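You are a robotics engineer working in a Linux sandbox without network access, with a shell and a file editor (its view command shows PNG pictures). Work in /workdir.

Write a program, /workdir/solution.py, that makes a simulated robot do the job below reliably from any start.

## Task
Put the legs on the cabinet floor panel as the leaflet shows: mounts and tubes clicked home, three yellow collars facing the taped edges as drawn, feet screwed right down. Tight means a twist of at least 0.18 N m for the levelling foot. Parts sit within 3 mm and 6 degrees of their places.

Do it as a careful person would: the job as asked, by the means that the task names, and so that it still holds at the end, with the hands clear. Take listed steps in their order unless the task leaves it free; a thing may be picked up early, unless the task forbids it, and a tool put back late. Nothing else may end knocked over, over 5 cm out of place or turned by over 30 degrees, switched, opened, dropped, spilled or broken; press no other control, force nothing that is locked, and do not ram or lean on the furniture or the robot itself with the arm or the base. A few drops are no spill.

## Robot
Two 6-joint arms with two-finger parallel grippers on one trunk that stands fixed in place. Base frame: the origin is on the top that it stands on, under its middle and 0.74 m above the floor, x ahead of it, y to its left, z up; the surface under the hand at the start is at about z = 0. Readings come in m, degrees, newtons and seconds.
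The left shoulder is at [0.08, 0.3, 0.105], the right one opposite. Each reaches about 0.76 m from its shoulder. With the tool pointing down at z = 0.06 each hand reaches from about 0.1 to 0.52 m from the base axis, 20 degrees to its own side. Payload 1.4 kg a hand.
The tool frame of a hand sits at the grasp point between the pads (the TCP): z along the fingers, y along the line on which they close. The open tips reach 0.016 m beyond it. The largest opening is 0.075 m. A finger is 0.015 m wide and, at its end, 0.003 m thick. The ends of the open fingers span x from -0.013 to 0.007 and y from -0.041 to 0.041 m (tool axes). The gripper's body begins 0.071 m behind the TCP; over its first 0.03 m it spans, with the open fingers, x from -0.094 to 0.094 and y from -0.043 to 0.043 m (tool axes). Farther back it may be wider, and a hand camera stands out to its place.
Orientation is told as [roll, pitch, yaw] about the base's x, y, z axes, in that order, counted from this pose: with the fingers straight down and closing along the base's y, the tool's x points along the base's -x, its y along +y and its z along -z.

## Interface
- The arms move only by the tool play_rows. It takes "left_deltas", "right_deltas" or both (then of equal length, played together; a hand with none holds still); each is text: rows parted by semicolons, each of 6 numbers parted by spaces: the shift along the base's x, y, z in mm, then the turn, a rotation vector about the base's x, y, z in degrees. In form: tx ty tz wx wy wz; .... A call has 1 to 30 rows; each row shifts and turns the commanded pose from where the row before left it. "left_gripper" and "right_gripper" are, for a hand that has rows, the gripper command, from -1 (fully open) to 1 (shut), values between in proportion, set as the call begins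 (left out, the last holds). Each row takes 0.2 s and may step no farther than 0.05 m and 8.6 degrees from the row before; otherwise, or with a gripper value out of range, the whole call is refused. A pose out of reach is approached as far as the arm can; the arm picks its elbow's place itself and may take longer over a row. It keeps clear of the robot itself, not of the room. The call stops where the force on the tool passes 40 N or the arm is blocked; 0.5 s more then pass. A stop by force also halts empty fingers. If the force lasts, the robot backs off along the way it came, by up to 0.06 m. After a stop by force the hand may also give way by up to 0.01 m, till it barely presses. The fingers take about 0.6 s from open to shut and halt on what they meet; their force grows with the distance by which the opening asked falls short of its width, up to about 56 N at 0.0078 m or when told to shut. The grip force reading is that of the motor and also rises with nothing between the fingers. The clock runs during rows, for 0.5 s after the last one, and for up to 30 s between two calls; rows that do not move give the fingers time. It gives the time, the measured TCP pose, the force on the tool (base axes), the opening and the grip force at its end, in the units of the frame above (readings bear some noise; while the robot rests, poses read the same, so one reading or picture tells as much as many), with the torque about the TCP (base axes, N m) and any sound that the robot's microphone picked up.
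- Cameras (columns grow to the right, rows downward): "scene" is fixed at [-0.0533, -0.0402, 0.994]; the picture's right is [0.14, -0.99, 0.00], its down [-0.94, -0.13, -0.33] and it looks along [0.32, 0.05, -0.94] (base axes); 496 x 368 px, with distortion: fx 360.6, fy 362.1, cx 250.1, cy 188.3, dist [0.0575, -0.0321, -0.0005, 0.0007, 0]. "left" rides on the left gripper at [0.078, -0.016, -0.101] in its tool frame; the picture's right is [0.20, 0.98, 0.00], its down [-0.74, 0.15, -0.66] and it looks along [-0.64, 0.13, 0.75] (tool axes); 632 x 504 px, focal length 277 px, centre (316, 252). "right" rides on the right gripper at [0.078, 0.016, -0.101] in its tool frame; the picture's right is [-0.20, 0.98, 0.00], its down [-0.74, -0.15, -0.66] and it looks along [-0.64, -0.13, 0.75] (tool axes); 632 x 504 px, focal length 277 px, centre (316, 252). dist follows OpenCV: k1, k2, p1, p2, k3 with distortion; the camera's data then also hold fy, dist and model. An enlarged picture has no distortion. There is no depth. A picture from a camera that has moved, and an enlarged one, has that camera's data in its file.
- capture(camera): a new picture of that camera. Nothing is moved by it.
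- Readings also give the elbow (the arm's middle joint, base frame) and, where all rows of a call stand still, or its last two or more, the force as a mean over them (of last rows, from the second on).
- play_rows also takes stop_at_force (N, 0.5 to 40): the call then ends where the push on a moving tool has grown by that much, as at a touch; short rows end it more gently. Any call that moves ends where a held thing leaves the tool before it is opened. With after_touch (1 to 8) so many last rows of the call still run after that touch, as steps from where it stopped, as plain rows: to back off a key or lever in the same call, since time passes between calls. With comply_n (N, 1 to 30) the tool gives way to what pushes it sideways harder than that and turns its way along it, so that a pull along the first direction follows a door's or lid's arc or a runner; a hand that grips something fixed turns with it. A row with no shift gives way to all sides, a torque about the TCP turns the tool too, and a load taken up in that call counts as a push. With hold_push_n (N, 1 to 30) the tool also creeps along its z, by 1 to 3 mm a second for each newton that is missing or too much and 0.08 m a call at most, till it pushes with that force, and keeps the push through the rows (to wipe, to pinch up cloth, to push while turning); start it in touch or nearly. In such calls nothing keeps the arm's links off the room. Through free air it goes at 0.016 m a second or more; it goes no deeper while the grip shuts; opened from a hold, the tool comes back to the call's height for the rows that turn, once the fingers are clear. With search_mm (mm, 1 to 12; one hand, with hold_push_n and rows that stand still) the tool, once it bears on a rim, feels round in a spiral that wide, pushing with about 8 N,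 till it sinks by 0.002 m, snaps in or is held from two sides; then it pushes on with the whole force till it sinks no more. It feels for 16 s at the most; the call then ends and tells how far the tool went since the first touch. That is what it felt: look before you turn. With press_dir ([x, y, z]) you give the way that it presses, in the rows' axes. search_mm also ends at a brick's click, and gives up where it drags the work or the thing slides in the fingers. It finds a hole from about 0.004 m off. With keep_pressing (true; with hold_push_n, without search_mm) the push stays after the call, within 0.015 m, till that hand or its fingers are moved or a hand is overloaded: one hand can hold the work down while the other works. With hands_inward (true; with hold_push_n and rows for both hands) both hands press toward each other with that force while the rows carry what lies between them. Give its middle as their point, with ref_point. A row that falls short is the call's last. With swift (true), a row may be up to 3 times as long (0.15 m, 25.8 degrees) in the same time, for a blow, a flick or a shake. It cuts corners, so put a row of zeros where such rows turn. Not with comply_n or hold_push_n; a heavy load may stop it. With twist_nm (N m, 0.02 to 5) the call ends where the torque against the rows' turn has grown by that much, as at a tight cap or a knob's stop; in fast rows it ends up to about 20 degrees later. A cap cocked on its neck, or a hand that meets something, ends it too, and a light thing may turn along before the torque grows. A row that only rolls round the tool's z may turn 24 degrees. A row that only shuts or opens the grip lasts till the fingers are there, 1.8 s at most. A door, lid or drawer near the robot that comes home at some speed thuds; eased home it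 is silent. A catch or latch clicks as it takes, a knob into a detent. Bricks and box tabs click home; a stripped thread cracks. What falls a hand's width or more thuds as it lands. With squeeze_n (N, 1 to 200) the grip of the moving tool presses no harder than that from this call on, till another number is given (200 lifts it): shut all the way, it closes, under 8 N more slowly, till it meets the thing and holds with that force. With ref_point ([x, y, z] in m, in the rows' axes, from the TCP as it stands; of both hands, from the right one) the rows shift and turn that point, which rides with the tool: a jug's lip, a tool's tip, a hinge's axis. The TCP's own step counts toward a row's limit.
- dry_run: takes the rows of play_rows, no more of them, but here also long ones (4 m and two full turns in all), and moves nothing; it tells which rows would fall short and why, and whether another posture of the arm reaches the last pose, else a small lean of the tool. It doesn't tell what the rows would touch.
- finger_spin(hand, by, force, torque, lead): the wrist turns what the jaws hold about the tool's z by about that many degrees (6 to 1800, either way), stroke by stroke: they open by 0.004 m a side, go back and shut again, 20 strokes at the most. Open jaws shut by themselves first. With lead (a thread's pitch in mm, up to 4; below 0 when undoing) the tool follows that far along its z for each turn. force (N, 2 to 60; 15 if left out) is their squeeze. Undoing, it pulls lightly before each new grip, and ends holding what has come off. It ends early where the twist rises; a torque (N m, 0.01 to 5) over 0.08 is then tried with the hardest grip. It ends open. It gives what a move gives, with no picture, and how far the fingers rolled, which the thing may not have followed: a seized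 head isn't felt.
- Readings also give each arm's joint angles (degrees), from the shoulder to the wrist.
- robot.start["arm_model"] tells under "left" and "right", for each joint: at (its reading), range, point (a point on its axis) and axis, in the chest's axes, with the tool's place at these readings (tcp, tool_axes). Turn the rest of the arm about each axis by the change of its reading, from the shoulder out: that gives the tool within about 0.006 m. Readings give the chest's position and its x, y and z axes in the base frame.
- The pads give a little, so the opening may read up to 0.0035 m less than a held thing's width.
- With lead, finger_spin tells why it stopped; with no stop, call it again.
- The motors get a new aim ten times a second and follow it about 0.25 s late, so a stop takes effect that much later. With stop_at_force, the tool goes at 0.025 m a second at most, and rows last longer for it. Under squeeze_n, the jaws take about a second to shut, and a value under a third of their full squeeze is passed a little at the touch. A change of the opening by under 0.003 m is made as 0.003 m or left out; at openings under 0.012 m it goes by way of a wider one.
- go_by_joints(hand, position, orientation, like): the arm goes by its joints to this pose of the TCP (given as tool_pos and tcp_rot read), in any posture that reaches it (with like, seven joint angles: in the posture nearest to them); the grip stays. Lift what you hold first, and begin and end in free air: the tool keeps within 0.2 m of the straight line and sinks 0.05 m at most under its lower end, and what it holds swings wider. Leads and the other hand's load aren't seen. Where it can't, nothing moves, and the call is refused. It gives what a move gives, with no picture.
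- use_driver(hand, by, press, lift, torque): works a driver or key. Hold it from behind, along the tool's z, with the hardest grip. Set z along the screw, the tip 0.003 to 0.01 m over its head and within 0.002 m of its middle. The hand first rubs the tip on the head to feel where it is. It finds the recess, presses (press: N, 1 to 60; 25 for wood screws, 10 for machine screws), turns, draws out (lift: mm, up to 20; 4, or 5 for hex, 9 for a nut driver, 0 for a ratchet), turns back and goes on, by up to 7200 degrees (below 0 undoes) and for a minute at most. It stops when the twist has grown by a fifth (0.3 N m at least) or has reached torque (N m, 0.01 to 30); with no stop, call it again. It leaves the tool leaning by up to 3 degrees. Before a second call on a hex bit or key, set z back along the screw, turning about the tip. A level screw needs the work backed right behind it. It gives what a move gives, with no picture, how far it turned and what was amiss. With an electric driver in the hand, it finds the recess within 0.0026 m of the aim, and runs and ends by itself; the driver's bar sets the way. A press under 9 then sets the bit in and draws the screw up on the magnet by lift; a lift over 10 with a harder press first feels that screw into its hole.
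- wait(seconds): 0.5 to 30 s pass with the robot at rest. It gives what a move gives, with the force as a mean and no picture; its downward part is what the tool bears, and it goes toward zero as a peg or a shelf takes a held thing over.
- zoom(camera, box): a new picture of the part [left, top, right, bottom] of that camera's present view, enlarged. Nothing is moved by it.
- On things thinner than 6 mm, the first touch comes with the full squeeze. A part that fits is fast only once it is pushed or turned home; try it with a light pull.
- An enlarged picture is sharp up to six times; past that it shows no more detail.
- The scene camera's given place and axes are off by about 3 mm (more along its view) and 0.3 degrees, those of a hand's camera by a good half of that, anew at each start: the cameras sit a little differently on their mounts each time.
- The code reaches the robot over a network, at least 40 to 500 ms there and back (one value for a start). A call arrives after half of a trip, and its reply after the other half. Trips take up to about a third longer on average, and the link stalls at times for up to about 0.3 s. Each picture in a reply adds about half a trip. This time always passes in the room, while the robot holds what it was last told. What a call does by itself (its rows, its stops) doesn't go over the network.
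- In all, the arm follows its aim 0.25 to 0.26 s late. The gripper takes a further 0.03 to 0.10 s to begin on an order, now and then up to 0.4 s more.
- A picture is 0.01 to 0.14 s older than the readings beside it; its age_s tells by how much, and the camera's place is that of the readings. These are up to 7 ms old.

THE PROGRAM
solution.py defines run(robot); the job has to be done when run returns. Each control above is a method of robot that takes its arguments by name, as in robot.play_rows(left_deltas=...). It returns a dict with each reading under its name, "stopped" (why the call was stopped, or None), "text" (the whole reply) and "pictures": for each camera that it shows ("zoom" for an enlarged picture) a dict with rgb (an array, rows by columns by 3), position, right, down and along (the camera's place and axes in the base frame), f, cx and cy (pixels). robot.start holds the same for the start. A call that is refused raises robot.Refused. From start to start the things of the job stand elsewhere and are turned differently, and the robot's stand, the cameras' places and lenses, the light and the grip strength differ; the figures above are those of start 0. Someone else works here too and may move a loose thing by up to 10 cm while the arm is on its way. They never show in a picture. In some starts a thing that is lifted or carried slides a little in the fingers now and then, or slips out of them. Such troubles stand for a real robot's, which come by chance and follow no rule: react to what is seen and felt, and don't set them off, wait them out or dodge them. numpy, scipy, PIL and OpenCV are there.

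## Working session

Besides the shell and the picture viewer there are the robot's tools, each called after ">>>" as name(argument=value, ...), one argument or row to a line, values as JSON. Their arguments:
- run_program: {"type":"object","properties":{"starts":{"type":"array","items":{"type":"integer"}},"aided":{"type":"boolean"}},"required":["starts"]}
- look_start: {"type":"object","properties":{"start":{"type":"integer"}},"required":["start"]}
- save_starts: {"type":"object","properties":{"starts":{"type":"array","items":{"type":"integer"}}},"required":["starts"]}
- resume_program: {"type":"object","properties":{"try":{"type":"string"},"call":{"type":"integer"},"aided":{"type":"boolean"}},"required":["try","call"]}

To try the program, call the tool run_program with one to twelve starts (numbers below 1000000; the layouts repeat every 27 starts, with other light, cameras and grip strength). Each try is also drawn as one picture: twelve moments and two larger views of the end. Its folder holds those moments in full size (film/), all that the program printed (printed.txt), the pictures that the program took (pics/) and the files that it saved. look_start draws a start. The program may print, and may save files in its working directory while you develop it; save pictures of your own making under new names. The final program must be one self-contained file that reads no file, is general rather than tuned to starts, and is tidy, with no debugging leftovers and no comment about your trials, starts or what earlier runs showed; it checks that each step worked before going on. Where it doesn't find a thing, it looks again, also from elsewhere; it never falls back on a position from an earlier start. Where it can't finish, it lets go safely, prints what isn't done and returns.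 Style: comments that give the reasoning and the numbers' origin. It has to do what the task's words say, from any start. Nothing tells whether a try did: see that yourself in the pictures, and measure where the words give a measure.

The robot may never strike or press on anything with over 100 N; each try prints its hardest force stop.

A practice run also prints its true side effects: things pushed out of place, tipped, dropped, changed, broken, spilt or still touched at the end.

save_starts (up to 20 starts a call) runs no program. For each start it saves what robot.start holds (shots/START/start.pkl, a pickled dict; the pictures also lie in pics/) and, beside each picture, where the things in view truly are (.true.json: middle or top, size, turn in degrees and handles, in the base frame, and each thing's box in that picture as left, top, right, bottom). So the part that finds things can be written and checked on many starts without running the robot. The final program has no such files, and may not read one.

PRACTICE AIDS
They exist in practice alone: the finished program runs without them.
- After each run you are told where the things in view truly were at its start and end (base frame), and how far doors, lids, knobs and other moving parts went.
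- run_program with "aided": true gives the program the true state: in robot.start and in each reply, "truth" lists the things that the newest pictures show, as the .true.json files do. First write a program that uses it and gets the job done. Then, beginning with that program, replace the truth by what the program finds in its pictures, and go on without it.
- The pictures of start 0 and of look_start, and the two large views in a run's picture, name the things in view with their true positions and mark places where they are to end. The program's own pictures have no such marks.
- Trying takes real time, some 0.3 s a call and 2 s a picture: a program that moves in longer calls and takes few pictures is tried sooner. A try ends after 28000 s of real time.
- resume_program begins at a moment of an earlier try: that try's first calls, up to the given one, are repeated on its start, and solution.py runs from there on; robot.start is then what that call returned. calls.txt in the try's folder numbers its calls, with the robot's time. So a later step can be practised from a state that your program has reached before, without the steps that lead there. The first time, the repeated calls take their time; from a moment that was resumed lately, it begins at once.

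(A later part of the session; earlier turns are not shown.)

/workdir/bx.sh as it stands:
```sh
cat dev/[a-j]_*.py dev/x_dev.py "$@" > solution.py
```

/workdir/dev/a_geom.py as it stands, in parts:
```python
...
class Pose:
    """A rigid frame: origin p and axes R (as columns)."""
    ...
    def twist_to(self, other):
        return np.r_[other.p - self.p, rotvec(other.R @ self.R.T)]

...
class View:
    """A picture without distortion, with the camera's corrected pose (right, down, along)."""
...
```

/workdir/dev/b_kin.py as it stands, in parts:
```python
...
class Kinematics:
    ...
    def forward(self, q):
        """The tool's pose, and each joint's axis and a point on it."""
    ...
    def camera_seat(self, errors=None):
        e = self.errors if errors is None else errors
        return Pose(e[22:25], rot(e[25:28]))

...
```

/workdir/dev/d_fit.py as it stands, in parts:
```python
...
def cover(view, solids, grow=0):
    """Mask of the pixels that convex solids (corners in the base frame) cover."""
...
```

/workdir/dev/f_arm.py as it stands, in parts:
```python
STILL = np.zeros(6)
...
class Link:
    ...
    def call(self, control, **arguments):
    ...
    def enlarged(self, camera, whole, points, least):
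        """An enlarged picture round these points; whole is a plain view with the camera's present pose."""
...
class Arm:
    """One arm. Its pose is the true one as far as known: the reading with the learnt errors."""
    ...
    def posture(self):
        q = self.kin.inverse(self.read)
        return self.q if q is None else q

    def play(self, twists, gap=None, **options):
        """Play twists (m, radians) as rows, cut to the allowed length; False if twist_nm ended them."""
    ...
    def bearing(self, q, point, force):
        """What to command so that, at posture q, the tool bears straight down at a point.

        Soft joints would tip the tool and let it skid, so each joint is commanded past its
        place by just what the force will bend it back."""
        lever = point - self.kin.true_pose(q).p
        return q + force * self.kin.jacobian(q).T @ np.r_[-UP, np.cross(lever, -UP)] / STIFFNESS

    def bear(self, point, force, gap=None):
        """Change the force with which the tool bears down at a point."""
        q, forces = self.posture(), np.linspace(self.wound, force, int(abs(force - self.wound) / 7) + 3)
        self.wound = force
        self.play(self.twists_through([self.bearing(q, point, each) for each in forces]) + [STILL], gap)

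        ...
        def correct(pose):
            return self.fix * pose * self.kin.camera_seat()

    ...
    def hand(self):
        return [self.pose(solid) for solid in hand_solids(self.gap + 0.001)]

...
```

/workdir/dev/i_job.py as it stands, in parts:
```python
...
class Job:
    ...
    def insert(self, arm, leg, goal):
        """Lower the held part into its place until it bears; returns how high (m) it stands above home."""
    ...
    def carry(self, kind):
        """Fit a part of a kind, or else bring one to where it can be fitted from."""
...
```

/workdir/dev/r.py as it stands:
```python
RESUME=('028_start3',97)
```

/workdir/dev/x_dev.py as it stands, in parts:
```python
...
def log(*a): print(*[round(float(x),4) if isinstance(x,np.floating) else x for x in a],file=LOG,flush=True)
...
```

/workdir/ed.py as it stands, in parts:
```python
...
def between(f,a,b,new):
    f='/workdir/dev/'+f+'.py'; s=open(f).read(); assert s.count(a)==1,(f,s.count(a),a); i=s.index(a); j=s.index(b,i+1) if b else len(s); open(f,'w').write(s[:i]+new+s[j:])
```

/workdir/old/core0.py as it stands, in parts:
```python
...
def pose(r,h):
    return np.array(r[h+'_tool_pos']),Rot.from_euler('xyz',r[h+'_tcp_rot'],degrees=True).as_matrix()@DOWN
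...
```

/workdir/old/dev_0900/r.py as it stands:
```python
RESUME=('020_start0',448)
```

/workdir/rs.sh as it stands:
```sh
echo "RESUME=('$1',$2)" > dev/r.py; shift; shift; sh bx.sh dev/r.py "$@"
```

View /workdir/v/a.png

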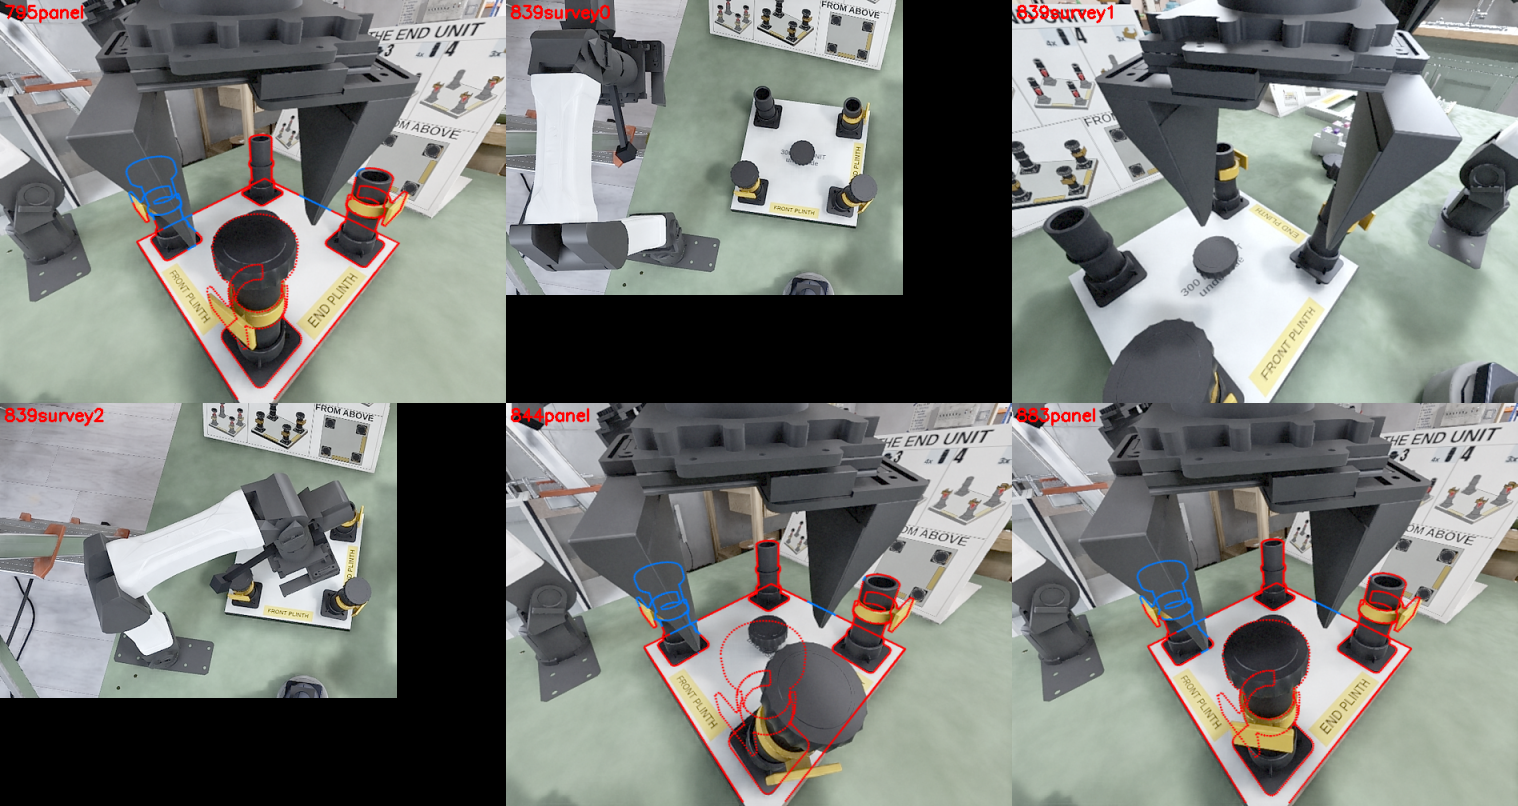

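```bash
cd /workdir; sed -n '/^@ 235/,/^@ 3[0-9][0-9]/p' runs/028_start1/log.txt | cut -c1-260 | head -70
```

```text
@ 235 cpu 34 real 379
MOVE tube 3 left 1.0 [450.55 -25.22  -0.49] lean 25 t 400.8
   loose 0.93 0.24 [ 3.92 -0.1  -2.15] -1.0
   grip 0.0336 [-0.2  0.8  0.4] [ 0.39 -1.87  0.34]
   held 0.91 0.13 [ 0.25 -0.68 -1.83] [0.52 0.59 0.24] y -0.09
   panel 0.88 1.43 [-0.13 -0.86  0.82] 0.18
   aim (0, 0) [ 0.52  0.35 24.81]
   sunk 34 [ 0.79  0.24 -0.68] [-0.8 -0.2  7.5]
      press 8 [-1.2 -0.3 13.1] 110.9 6
   ! 265 left hand out of reach, approached as far as the arm can : row 3 (row 3: the arm would meet the robot's body; short by 0.006 m and 1.0 degrees)
      press 16 [-0.8  1.9 15.9] 108.6 6
   ! 266 left hand out of reach, approached as far as the arm can : row 1 (row 1: the arm would meet the robot's body; short by 0.008 m and 2.0 degrees)
      press 23 [-1.6  1.  16.5] 108.8 6
   ! 267 left hand out of reach, approached as far as the arm can : row 1 (row 1: the arm would meet the robot's body; short by 0.012 m and 3.0 degrees)
      press 30 [-0.8  0.1 16.7] 108.8 6
   ! 268 left hand out of reach, approached as far as the arm can : row 1 (row 1: the arm would meet the robot's body; short by 0.011 m and 3.0 degrees)
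      press 37 [-0.3  0.6 16.4] 108.8 6
   ! 269 left hand out of reach, approached as far as the arm can : row 1 (row 1: the arm would meet the robot's body; short by 0.011 m and 3.0 degrees)
      press 43 [-0.6  0.5 16.5] 108.7 6
   ! 270 left hand out of reach, approached as far as the arm can : row 1 (row 1: the arm would meet the robot's body; short by 0.011 m and 3.0 degrees)
      press 50 [ 0.1  1.5 16.5] 108.7 6
   ! 271 left hand out of reach, approached as far as the arm can : row 1 (row 1: the arm would meet the robot's body; short by 0.011 m and 3.0 degrees)
      press 57 [-1.2  0.5 17. ] 108.7 6
   ! 272 heard : snap
   home -6.5 [-10.3   3.   28.4] 7
   ! 273 left hand out of reach, approached as far as the arm can : row 1 (row 1: the arm can't take that pose from this posture; short by 0.0 m and 3.0 degrees)
@ 273 cpu 36 real 443
MOVE tube 0 right 2.9 [595.59 -67.26  -2.54] lean 42 t 354.9
   loose 0.91 0.23 [-3.25  0.66  2.15] 0.9
   grip 0.0348 [1.  0.4 0.5] [ 0.11  0.14 -1.15]
   held 0.99 0.18 [-0.06  0.31 -0.44] [-0.87  0.11 -0.67] y -0.0
   panel 0.99 0.59 [-0.18  0.18 -0.11] 0.07
   aim (0, 0) [ 0.08  0.57 24.67]
   sunk 29 [0.65 0.75 1.38] [1.  1.2 3.7]
      press 8 [-0.4 -1.7  8.1] 113.1 7
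      press 16 [ 0.2  1.4 16. ] 109.8 7
   ! 302 stopped : stopped in row 4 (right hand): the arm was blocked; the commanded pose is now the measured one
   ! 302 heard : snap
TROUBLE stopped in row 4 (right hand): the arm was blocked; the commanded pose is now the measured one
@ 302 cpu 37 real 489
```

```bash
cd /workdir; sed -n '/^@ 862/,/^@ 1[0-9][0-9][0-9]/p' runs/028_start2/log.txt | cut -c1-200 | head -120
```

```text
@ 862 cpu 106 real 1475
MOVE foot 1 left 0.4 [187.52 -66.4   -0.58] lean 15 t 1345.7
   loose 0.87 0.17 [ 1.13 -0.26  0.67] -2.2
   grip 0.0523 [-0.1  0.3  0.4] [1.04 0.03 0.13]
   held 0.79 0.09 [-2.12 -0.05 -0.44] [ 0.22 -0.09  0.46] y 0.01
   panel 0.88 1.26 [-0.23  1.31  0.19] 0.07
   aim (0, 0) [ 0.64  2.33 30.35]
   sunk 16 [-0.01  0.61 15.51] [0.8 0.  1.1]
   home 15.7 [0.8 0.  1.1] 8
@ 886 cpu 109 real 1516
   stance left 20 340 60 3.6
   panel 0.87 1.24 [-0.3   0.21  0.26] 0.13
   fitted foot 1 0.92 0.13 [-0.19  0.    9.21] 52.6
   panel 1.0 0.66 [-0.31 -0.22 -0.34] -0.23
   fitted foot 1 0.95 0.12 [-0.31 -0.18  9.6 ] 53.7
   aimed 1 [-0.54 -0.41 -1.35]
   hold [-0.16  1.87 -1.19] 0.053 [-4.   1.2  0.6]
   ! 899 heard : pop
   ! 900 heard : snap
   stroke 119 True [-1.8 -0.1 14. ] [-0.02  0.06  0.06] [-0.99 -0.81 -1.57] 8
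   panel 1.0 0.65 [ 0.24  0.32 -0.54] -0.05
   fitted foot 1 0.97 0.11 [-0.34 -0.31  8.82] 56.2
   aimed 2 [0.86 0.26 0.44]
   hold [ 1.43  1.02 -0.08] 0.0526 [-1.8 -0.2  0.2]
   stroke 120 True [-2.9 -2.1 10.5] [ 0.15 -0.54  0.05] [-0.47 -0.33 -2.99] 8
   panel 1.0 0.61 [ 0.32  0.01 -0.57] -0.01
   fitted foot 1 0.97 0.12 [-0.37 -0.38  7.91] 53.8
   aimed 4 [-0.07  0.44  0.8 ]
   hold [-0.12  1.38  1.11] 0.0526 [-0.6  1.1  0.5]
   stroke 120 True [-2.4 -1.4 11.6] [ 0.23 -0.26  0.07] [-0.43 -1.66 -3.96] 8
   panel 1.0 0.61 [-0.07 -0.09 -0.69] 0.0
   fitted foot 1 0.95 0.11 [-0.43 -0.55  7.05] 48.6
   aimed 1 [-0.74  0.13  0.64]
   hold [-0.23  0.88  0.14] 0.053 [0.8 0.  0.8]
   stroke 120 True [-7.  -1.2  9.5] [ 0.18 -0.89  0.08] [ 0.36 -2.28 -3.28] 8
   panel 1.0 0.63 [ 0.63 -0.66 -0.59] -0.18
   fitted foot 1 0.96 0.11 [-0.5  -0.64  6.17] 47.7
   aimed 1 [-0.34 -0.09 -0.75]
   hold [0.83 1.64 0.6 ] 0.0523 [1.  0.  1.3]
   stroke 120 True [-2.5 -1.3 11.1] [ 0.09 -0.3   0.11] [-0.52 -0.3  -3.78] 8
   panel 0.99 0.66 [-0.03  0.41 -1.06] -0.01
   fitted foot 1 0.97 0.12 [-0.52 -0.66  5.2 ] 46.7
   aimed 1 [ 0.43 -0.46 -0.32]
   hold [0.73 1.36 0.07] 0.0528 [-1.   1.   0.1]
   stroke 120 True [-1.6 -1.5 10.8] [ 0.3  -0.28  0.06] [-0.65 -1.1  -2.94] 8
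   panel 1.0 0.59 [ 0.5  -0.44 -0.84] -0.03
   fitted foot 1 0.96 0.11 [-0.53 -0.7   4.24] 45.2
   aimed 2 [1.3  0.44 0.5 ]
   hold [1.39 1.62 0.66] 0.053 [-3.4  0.9  0.4]
   stroke 120 True [-2.6 -2.3  9.5] [ 0.27 -0.6   0.05] [-0.75 -0.67 -3.81] 8
   panel 1.0 0.65 [ 0.14  0.03 -0.69] -0.01
   fitted foot 1 0.97 0.12 [-0.68 -0.75  3.33] 44.2
   aimed 2 [ 0.9  -0.32  0.5 ]
   hold [1.78 1.09 1.15] 0.0521 [-3.1  2.   0.4]
   stroke 120 True [-3.1 -1.9 11.7] [ 0.22 -0.36  0.06] [-0.73 -0.44 -4.45] 8
   panel 1.0 0.62 [-0.33  0.18 -1.14] -0.05
   fitted foot 1 0.97 0.12 [-0.66 -0.75  2.32] 44.2
   aimed 3 [-0.23 -0.32  0.41]
   hold [0.34 1.09 1.15] 0.0528 [-1.6  0.1  0.3]
   ! 964 stopped : stopped in row 17 (left hand): the torque grew by the amount asked; the commanded pose is now the measured one
   ! 964 heard : pop
   stroke 106 False [1.6 0.3 1. ] [ 0.    0.03 -0.05] [ 0.56 -3.1  -2.03] 7
      tighten [ 0.05 -0.12  0.11] [-1.3  0.2 12.3] 117.4
      tighten [-0.06 -0.14  0.13] [-2.3 -0.8 12.8] 116.2
      tighten [ 0.06 -0.25  0.19] [-1.5 -0.7 12.2] 115.1
      tighten [ 0.08 -0.4   0.32] [-4.5 -0.8 10.9] 114.3
      tighten [ 0.08 -0.24  0.36] [ 1.4 -1.5 14.5] 113.1
      tighten [ 0.09 -0.27  0.32] [-1.6 -1.7 12.6] 111.6
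      tighten [ 0.1  -0.08  0.31] [-2.3 -1.6 12.7] 110.6
      tighten [ 0.08 -0.41  0.29] [-3.9  0.  12.7] 109.1
      tighten [ 0.14 -0.42  0.31] [-2.6 -2.  12.5] 107.6
      tighten [ 0.12 -0.39  0.27] [-2.8 -2.2 11.8] 106.4
      tighten [ 0.25 -0.3   0.36] [-1.5 -1.6 13.1] 105.3
      tighten [ 0.25 -0.23  0.44] [-2.4 -2.6 12.6] 104.1
@ 978 cpu 112 real 1741
   stance left 20 340 60 3.5
   panel 0.88 1.24 [ 0.61 -0.62 -0.63] 0.09
   fitted foot 1 0.92 0.13 [-0.69 -0.54  1.24] 47.3
   panel 0.83 1.72 [-0.12 -0.66 -1.  ] 0.07
   fitted foot 1 0.97 0.09 [-0.16 -0.1   1.36] 52.2
   aimed 2 [1.42 0.35 0.1 ]
   hold [ 0.04 -0.65  0.66] 0.0528 [-1.8  0.6  0.1]
   stroke -119 True [-2.5  0.9 10.7] [-0.09 -0.3  -0.06] [-2.01  0.71 -1.19] 7
   panel 0.85 1.68 [-0.18 -0.26 -0.82] -0.07
   fitted foot 1 0.96 0.09 [-0.02 -0.02  2.44] 52.9
   aimed 3 [1.03 0.07 0.27]
   hold [0.02 0.86 0.16] 0.0523 [ 4.8 -0.9  2.6]
   stroke -119 True [-1.   0.8 12. ] [-0.15 -0.33 -0.04] [-1.24  2.34 -1.06] 7
   panel 0.84 1.67 [ 0.31  0.28 -1.02] 0.08
   fitted foot 1 0.91 0.09 [0.   0.08 3.53] 52.2
   aimed 1 [ 0.78  0.32 -0.27]
   hold [ 0.49 -0.58 -0.26] 0.0528 [-1.5 -0.1 -0.2]
   stroke -119 True [ 0.1  0.8 14.1] [-0.03 -0.05 -0.09] [-2.72  0.17 -0.9 ] 7
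   panel 0.85 1.67 [-0.2   0.45 -1.43] 0.05
   fitted foot 1 0.94 0.09 [0.04 0.03 4.52] 54.4
   aimed 2 [ 0.28  0.21 -0.62]
   hold [-0.02 -0.54  0.04] 0.0528 [-0.6  0.1  0.8]
   stroke -119 True [-0.9  0.3 13.9] [ 0.17  0.01 -0.04] [-2.68  0.75 -0.93] 7
   panel 0.85 1.72 [ 0.03  0.03 -0.89] -0.03
   fitted foot 1 0.96 0.09 [0.12 0.02 5.57] 52.8
   aimed 1 [-0.65  0.34 -0.72]
   hold [-0.32  0.52 -0.74] 0.0523 [ 2.9 -0.3  2.1]
   stroke -119 True [-1.  -0.1 14.2] [ 0.19  0.02 -0.03] [-2.65  0.53 -0.18] 7
   panel 0.84 1.67 [ 0.11 -0.62 -1.38] -0.03
   fitted foot 1 0.94 0.09 [0.05 0.09 6.6 ] 52.8
   aimed 2 [ 0.99 -0.36  0.96]
   hold [ 1.   -0.25  0.84] 0.0526 [-1.   0.7 -0.3]
   stroke -120 True [-4.8  1.3 11.1] [ 0.   -0.05 -0.06] [-2.63  1.58 -2.24] 7
   panel 0.84 1.58 [ 0.09  0.38 -1.1 ] -0.01
   fitted foot 1 0.93 0.08 [0.07 0.01 7.57] 54.3
   aimed 5 [ 0.6  -0.1   0.52]
   hold [ 0.15 -0.99 -0.28] 0.053 [-2.1  0.2 -1. ]
   stroke -119 True [-1.9  1.5 11.6] [-0.17 -0.31 -0.08] [-2.5  -0.43 -0.46] 7
   panel 0.84 1.61 [-0.07  0.18 -1.22] 0.09
   fitted foot 1 0.92 0.08 [0.07 0.08 8.62] 53.7
   aimed 1 [-0.9   0.32 -1.28]
   hold [-0.45 -0.28  0.71] 0.0526 [-1.  -0.1  0.7]
   stroke -119 True [-2.2 -0.4 11.4] [-0.06 -0.27 -0.06] [-2.07  1.54 -1.38] 7
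   panel 0.85 1.74 [ 0.01  0.03 -0.77] 0.05
   fitted foot 1 0.96 0.09 [0.05 0.15 9.13] 52.8
```

```bash
cd /workdir; cat ed.py; cat > dev/e9.py <<'E'
def resumed(job):
    def press(self,point,done):
        def rep(tag,q):
            b=self.bearing(q,point,self.wound); t=self.kin.forward(q)[0].twist_to(self.kin.forward(b)[0])
            log(tag,round(self.wound,1),self.force,'off',1000*t[:3],np.degrees(t[3:]),'dq',np.degrees(b-q),'at',1000*self.pose.p)
        q=self.posture()
        for name,steps in (('slow',np.arange(8,40,2.)),('mid',[8,16,23,30,36]),('fast',[8,34]),('fast2',[34])):
            try:
                for f in steps: self.bear(point,f); rep(name,q)
            except Trouble as t: log(name,f,t,self.force)
            self.bear(point,0.); rep('rel',q)
        try:
            self.bear(point,16); rep('pre',q)
            for i in range(3):
                self.play([STILL]*8,hold_push_n=30,press_dir=[0,0,-1],keep_pressing=True); rep('hold',q); log(self.reply['text'][:300])
        except Trouble as t: log(t,self.force)
        raise SystemError
    Arm.press=press
    job.carry('tube')
E
sh rs.sh 028_start1 273 dev/e9.py
```

```text
def sub(f,a,b):
    f='/workdir/dev/'+f+'.py'; s=open(f).read(); assert s.count(a)==1,(f,s.count(a),a); open(f,'w').write(s.replace(a,b))
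def between(f,a,b,new):
    f='/workdir/dev/'+f+'.py'; s=open(f).read(); assert s.count(a)==1,(f,s.count(a),a); i=s.index(a); j=s.index(b,i+1) if b else len(s); open(f,'w').write(s[:i]+new+s[j:])
```

>>> resume_program(
  try="028_start1",
  call=273,
)

```text
start 1: the program ran to its end; ended at 539 s after 55 calls; force stops 0; side effects: legs leg4 is still touched; picture: runs/033_start1/film.png
truly, at the start (base frame, m): cabinet floor panel middle [0.345, 0.148, 0.009], turned -87.0 degrees; plinth collar middle [0.406, 0.336, 0.012], turned -71.0 degrees; plinth collar middle [0.404, 0.423, 0.012], turned -111.0 degrees; plinth collar middle [0.478, 0.378, 0.012], turned -4.0 degrees; leg mount middle [0.157, 0.302, 0.018], turned -100.0 degrees; leg tube middle [0.388, -0.037, 0.052], turned -99.0 degrees; levelling foot middle [0.144, 0.007, 0.021], turned -105.0 degrees; leg mount middle [0.151, 0.44, 0.018], turned -114.0 degrees; leg tube middle [0.389, -0.166, 0.052], turned -85.0 degrees; levelling foot middle [0.123, -0.114, 0.021], turned -95.0 degrees; leg mount middle [0.271, 0.346, 0.018], turned -59.0 degrees; leg tube middle [0.451, -0.032, 0.052], turned -96.0 degrees; levelling foot middle [0.299, -0.044, 0.021], turned -104.0 degrees; leg mount middle [0.248, 0.456, 0.018], turned -83.0 degrees; leg tube middle [0.591, -0.072, 0.052], turned -56.0 degrees; levelling foot middle [0.213, -0.079, 0.021], turned -60.0 degrees
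truly, at the end (base frame, m): cabinet floor panel middle [0.347, 0.151, 0.009], turned -86.0 degrees; plinth collar middle [0.406, 0.336, 0.012], turned -71.0 degrees; plinth collar middle [0.404, 0.423, 0.012], turned -111.0 degrees; plinth collar middle [0.478, 0.378, 0.012], turned -4.0 degrees; leg mount middle [0.254, 0.237, 0.027], turned -176.0 degrees; leg tube middle [0.43, 0.249, 0.074], turned -77.0 degrees; levelling foot middle [0.144, 0.007, 0.021], turned -105.0 degrees; leg mount middle [0.267, 0.053, 0.027], turned 94.0 degrees; leg tube middle [0.267, 0.053, 0.074], turned -45.0 degrees; levelling foot middle [0.123, -0.114, 0.021], turned -95.0 degrees; leg mount middle [0.43, 0.249, 0.027], turned -86.0 degrees; leg tube middle [0.254, 0.237, 0.074], turned -72.0 degrees; levelling foot middle [0.299, -0.044, 0.021], turned -104.0 degrees; leg mount middle [0.442, 0.065, 0.027], turned -176.0 degrees; leg tube middle [0.442, 0.065, 0.074], turned -33.0 degrees; levelling foot middle [0.213, -0.079, 0.021], turned -60.0 degrees
```

```bash
cd /workdir; cut -c1-230 runs/033_start1/log.txt | head -70
```

```text
MOVE tube 0 right 2.9 [595.59 -67.26  -2.54] lean 42 t 456.6
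   loose 0.87 0.22 [-3.22  0.41  1.23] -2.0
   grip 0.0348 [-1.4 -0.1  0.1] [-0.88 -1.5   0.39]
   held 0.99 0.18 [ 1.4  -0.99 -0.38] [-0.44  0.53 -1.31] y -0.1
   panel 0.98 0.57 [-0.25  0.27 -0.36] 0.11
   aim (0, 0) [ 0.37 -0.27 24.94]
   sunk 34 [1.02 0.18 1.23] [1.3 0.5 2.6]
slow 8.0 [ 0.9  0.5 10.4] off [-24.78 -23.77 -53.94] [-8.18  8.49  0.08] dq [ 0.    2.93  2.27  6.59 -0.2   0.06] at [436.44  66.24 110.37]
slow 10.0 [ 1.2  0.5 11.5] off [-31.76 -30.49 -66.04] [-10.22  10.62   0.1 ] dq [ 0.    3.67  2.83  8.24 -0.25  0.08] at [435.15  66.89 109.66]
slow 12.0 [ 2.2  2.1 13.4] off [-39.01 -37.48 -77.54] [-12.27  12.75   0.11] dq [ 0.    4.4   3.4   9.89 -0.3   0.09] at [434.37  66.56 108.84]
slow 14.0 [ 1.7  1.5 15.2] off [-46.5  -44.72 -88.44] [-14.31  14.87   0.12] dq [ 0.    5.13  3.96 11.54 -0.35  0.11] at [433.76  66.14 107.63]
slow 16.0 [ 1.2  0.1 15.5] off [-54.22 -52.18 -98.72] [-16.35  17.     0.12] dq [ 0.    5.87  4.53 13.19 -0.4   0.12] at [433.44  65.83 106.95]
slow 18.0 [-0.8  0.4 17.3] off [ -62.14  -59.84 -108.37] [-18.39  19.13   0.13] dq [ 0.    6.6   5.1  14.84 -0.45  0.14] at [432.58  66.03 106.21]
   ! 314 stopped : stopped in row 3 (right hand): the arm was blocked; the commanded pose is now the measured one
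   ! 314 heard : snap
slow 20.0 stopped in row 3 (right hand): the arm was blocked; the commanded pose is now the measured one [1.6 3.  0.8]
rel 0.0 [1.3 0.4 1.7] off [0. 0. 0.] [0. 0. 0.] dq [0. 0. 0. 0. 0. 0.] at [437.67  68.54 111.76]
mid 8 [-0.7 -0.6  8.7] off [-24.78 -23.77 -53.94] [-8.18  8.49  0.08] dq [ 0.    2.93  2.27  6.59 -0.2   0.06] at [436.65  67.57 108.94]
mid 16 [-2.9 -3.5 15. ] off [-54.22 -52.18 -98.72] [-16.35  17.     0.12] dq [ 0.    5.87  4.53 13.19 -0.4   0.12] at [434.29  67.21 105.61]
   ! 318 stopped : stopped in row 4 (right hand): the arm was blocked; the commanded pose is now the measured one
mid 23 stopped in row 4 (right hand): the arm was blocked; the commanded pose is now the measured one [1.  0.3 0.2]
rel 0.0 [-0.5 -0.9  2. ] off [0. 0. 0.] [0. 0. 0.] dq [0. 0. 0. 0. 0. 0.] at [437.97  68.53 110.87]
fast 8 [-1.8 -2.7 10.7] off [-24.78 -23.77 -53.94] [-8.18  8.49  0.08] dq [ 0.    2.93  2.27  6.59 -0.2   0.06] at [436.2   68.56 108.63]
   ! 321 stopped : stopped in row 6 (right hand): the arm was blocked; the commanded pose is now the measured one
fast 34 stopped in row 6 (right hand): the arm was blocked; the commanded pose is now the measured one [1.1 0.5 1. ]
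rel 0.0 [ 0.  -1.8  1.3] off [0. 0. 0.] [0. 0. 0.] dq [0. 0. 0. 0. 0. 0.] at [439.49  70.64 111.13]
   ! 323 stopped : stopped in row 12 (right hand): the arm was blocked; the commanded pose is now the measured one
fast2 34 stopped in row 12 (right hand): the arm was blocked; the commanded pose is now the measured one [1.5 0.5 1.4]
rel 0.0 [ 0.3 -2.1  2.5] off [0. 0. 0.] [0. 0. 0.] dq [0. 0. 0. 0. 0. 0.] at [441.01  73.18 111.47]
pre 16 [-3.3 -3.7 19.9] off [-54.22 -52.18 -98.72] [-16.35  17.     0.12] dq [ 0.    5.87  4.53 13.19 -0.4   0.12] at [437.74  72.98 105.3 ]
hold 16 [-3.2 -3.1 25.1] off [-54.22 -52.18 -98.72] [-16.35  17.     0.12] dq [ 0.    5.87  4.53 13.19 -0.4   0.12] at [436.29  72.4   96.85]
time: 534.9
left_tool_pos: [0.2704, 0.3251, 0.2373]
left_tcp_rot: [-1.2, -25.2, 8.4]
left_contact_force: [0.0, -0.5, 0.5]
left_mean force: [0.01, -0.05, 0.01]
left_ft_torque: [0.0, 0.03, -0.02]
left_finger_gap: 0.0544
left_gripper_force: 0.0
left_joint angles: [-7.5, -20.4, 0.0, 95.5, 79.7, 89.2, 0.
hold 16 [-5.4 -5.7 27.7] off [-54.22 -52.18 -98.72] [-16.35  17.     0.12] dq [ 0.    5.87  4.53 13.19 -0.4   0.12] at [436.61  73.09  96.24]
time: 537.3
left_tool_pos: [0.2704, 0.3251, 0.2373]
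left_tcp_rot: [-1.2, -25.2, 8.4]
left_contact_force: [-0.3, 0.0, -0.6]
left_mean force: [0.01, 0.02, -0.02]
left_ft_torque: [0.02, 0.0, 0.02]
left_finger_gap: 0.0544
left_gripper_force: 0.1
left_joint angles: [-7.5, -20.4, 0.0, 95.5, 79.7, 89.2, 0.
   ! 328 stopped : stopped in row 2 (right hand): the arm was blocked; the commanded pose is now the measured one
stopped in row 2 (right hand): the arm was blocked; the commanded pose is now the measured one [ 0.6 -0.1  1.3]
Traceback (most recent call last):
  File "solution.py", line 1870, in run
    resumed(job)
    ~~~~~~~^^^^^
  File "solution.py", line 1893, in resumed
    job.carry('tube')
    ~~~~~~~~~^^^^^^^^
  File "solution.py", line 1727, in carry
    self.fit(move.arm, move.leg, move.goal)
    ~~~~~~~~^^^^^^^^^^^^^^^^^^^^^^^^^^^^^^^
  File "solution.py", line 1498, in fit
    arm.press(part.pose.p, lambda: self.link.clicks >= clicks)
    ~~~~~~~~~^^^^^^^^^^^^^^^^^^^^^^^^^^^^^^^^^^^^^^^^^^^^^^^^^
  File "solution.py", line 1891, in press
    raise SystemError
SystemError

end 328 cpu 2 real 405
```

```bash
cd /workdir; mkdir -p old/dev_1005 && cp dev/*.py old/dev_1005/; cat > /tmp/p1.py <<'E'
import sys; sys.path.insert(0,'/workdir')
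from ed import *
# one frame for pictures and readings
between('f_arm','        def correct(pose):\n            return self.fix','        view.hidden = cover(view, self.hand(), 3)','''        # The pose that comes with a picture strays by up to 1 mm from the reading. The reading is
        # used, so that what is seen is measured exactly from the fingers.
        given = self.read * self.lens_place
        self.lens.pose = self.fix * given * self.kin.camera_seat()
        view = View(self.link.call("capture", camera=self.side)["pictures"][self.side] if points is None
                    else self.link.enlarged(self.side, self.lens, points, 0.4))
        view.given = Pose(given.p, view.given.R) if points is not None else given
        view.pose = self.fix * view.given * self.kin.camera_seat()
''')
E
python3 - <<'E'
import pickle,json,glob
import numpy as np
for f in sorted(glob.glob('/workdir/runs/028_start1/pics/*zoom*.json'))[:12]: print(f[-16:],open(f).read())
E
```

```text
cs/006_zoom.json {"position": [0.091, 0.2679, 1.0499], "right": [-0.8021, -0.5972, 0.0], "down": [-0.5802, 0.7794, -0.2365], "along": [0.1412, -0.1897, -0.9716], "f": 635.9, "cx": 294.8, "cy": 189.7, "age_s": 0.044}
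cs/007_zoom.json {"position": [0.091, 0.2679, 1.0499], "right": [-0.8021, -0.5972, 0.0], "down": [-0.5802, 0.7794, -0.2365], "along": [0.1412, -0.1897, -0.9716], "f": 991.5, "cx": 377.0, "cy": 169.3, "age_s": 0.06}
cs/054_zoom.json {"position": [0.091, 0.2679, 1.0499], "right": [-0.8021, -0.5972, 0.0], "down": [-0.5802, 0.7794, -0.2365], "along": [0.1412, -0.1897, -0.9716], "f": 498.3, "cx": 313.5, "cy": 167.1, "age_s": 0.094}
cs/055_zoom.json {"position": [0.091, 0.2679, 1.0499], "right": [-0.8021, -0.5972, 0.0], "down": [-0.5802, 0.7794, -0.2365], "along": [0.1412, -0.1897, -0.9716], "f": 513.7, "cx": 337.6, "cy": 124.9, "age_s": 0.046}
cs/059_zoom.json {"position": [0.091, 0.2679, 1.0499], "right": [-0.8021, -0.5972, 0.0], "down": [-0.5802, 0.7794, -0.2365], "along": [0.1412, -0.1897, -0.9716], "f": 513.7, "cx": 337.6, "cy": 124.9, "age_s": 0.072}
cs/066_zoom.json {"position": [0.091, 0.2679, 1.0499], "right": [-0.8021, -0.5972, 0.0], "down": [-0.5802, 0.7794, -0.2365], "along": [0.1412, -0.1897, -0.9716], "f": 549.7, "cx": 269.0, "cy": 254.4, "age_s": 0.06}
cs/070_zoom.json {"position": [0.091, 0.2679, 1.0499], "right": [-0.8021, -0.5972, 0.0], "down": [-0.5802, 0.7794, -0.2365], "along": [0.1412, -0.1897, -0.9716], "f": 549.7, "cx": 269.0, "cy": 254.4, "age_s": 0.039}
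cs/081_zoom.json {"position": [0.091, 0.2679, 1.0499], "right": [-0.8021, -0.5972, 0.0], "down": [-0.5802, 0.7794, -0.2365], "along": [0.1412, -0.1897, -0.9716], "f": 546.5, "cx": 297.3, "cy": 160.3, "age_s": 0.063}
cs/093_zoom.json {"position": [0.3459, 0.236, 0.163], "right": [-0.0755, 0.9967, -0.0312], "down": [0.7135, 0.0758, 0.6965], "along": [0.6966, 0.0303, -0.7169], "f": 691.1, "cx": 307.3, "cy": 351.8, "age_s": 0.03}
cs/111_zoom.json {"position": [0.091, 0.2679, 1.0499], "right": [-0.8021, -0.5972, 0.0], "down": [-0.5802, 0.7794, -0.2365], "along": [0.1412, -0.1897, -0.9716], "f": 546.5, "cx": 297.3, "cy": 159.6, "age_s": 0.072}
cs/124_zoom.json {"position": [0.2152, 0.1404, 0.1409], "right": [0.9099, 0.4091, -0.0686], "down": [0.2615, -0.4375, 0.8604], "along": [0.322, -0.8008, -0.505], "f": 691.1, "cx": 291.0, "cy": 379.2, "age_s": 0.032}
cs/146_zoom.json {"position": [0.091, 0.2679, 1.0499], "right": [-0.8021, -0.5972, 0.0], "down": [-0.5802, 0.7794, -0.2365], "along": [0.1412, -0.1897, -0.9716], "f": 590.6, "cx": 301.5, "cy": 171.5, "age_s": 0.056}
```

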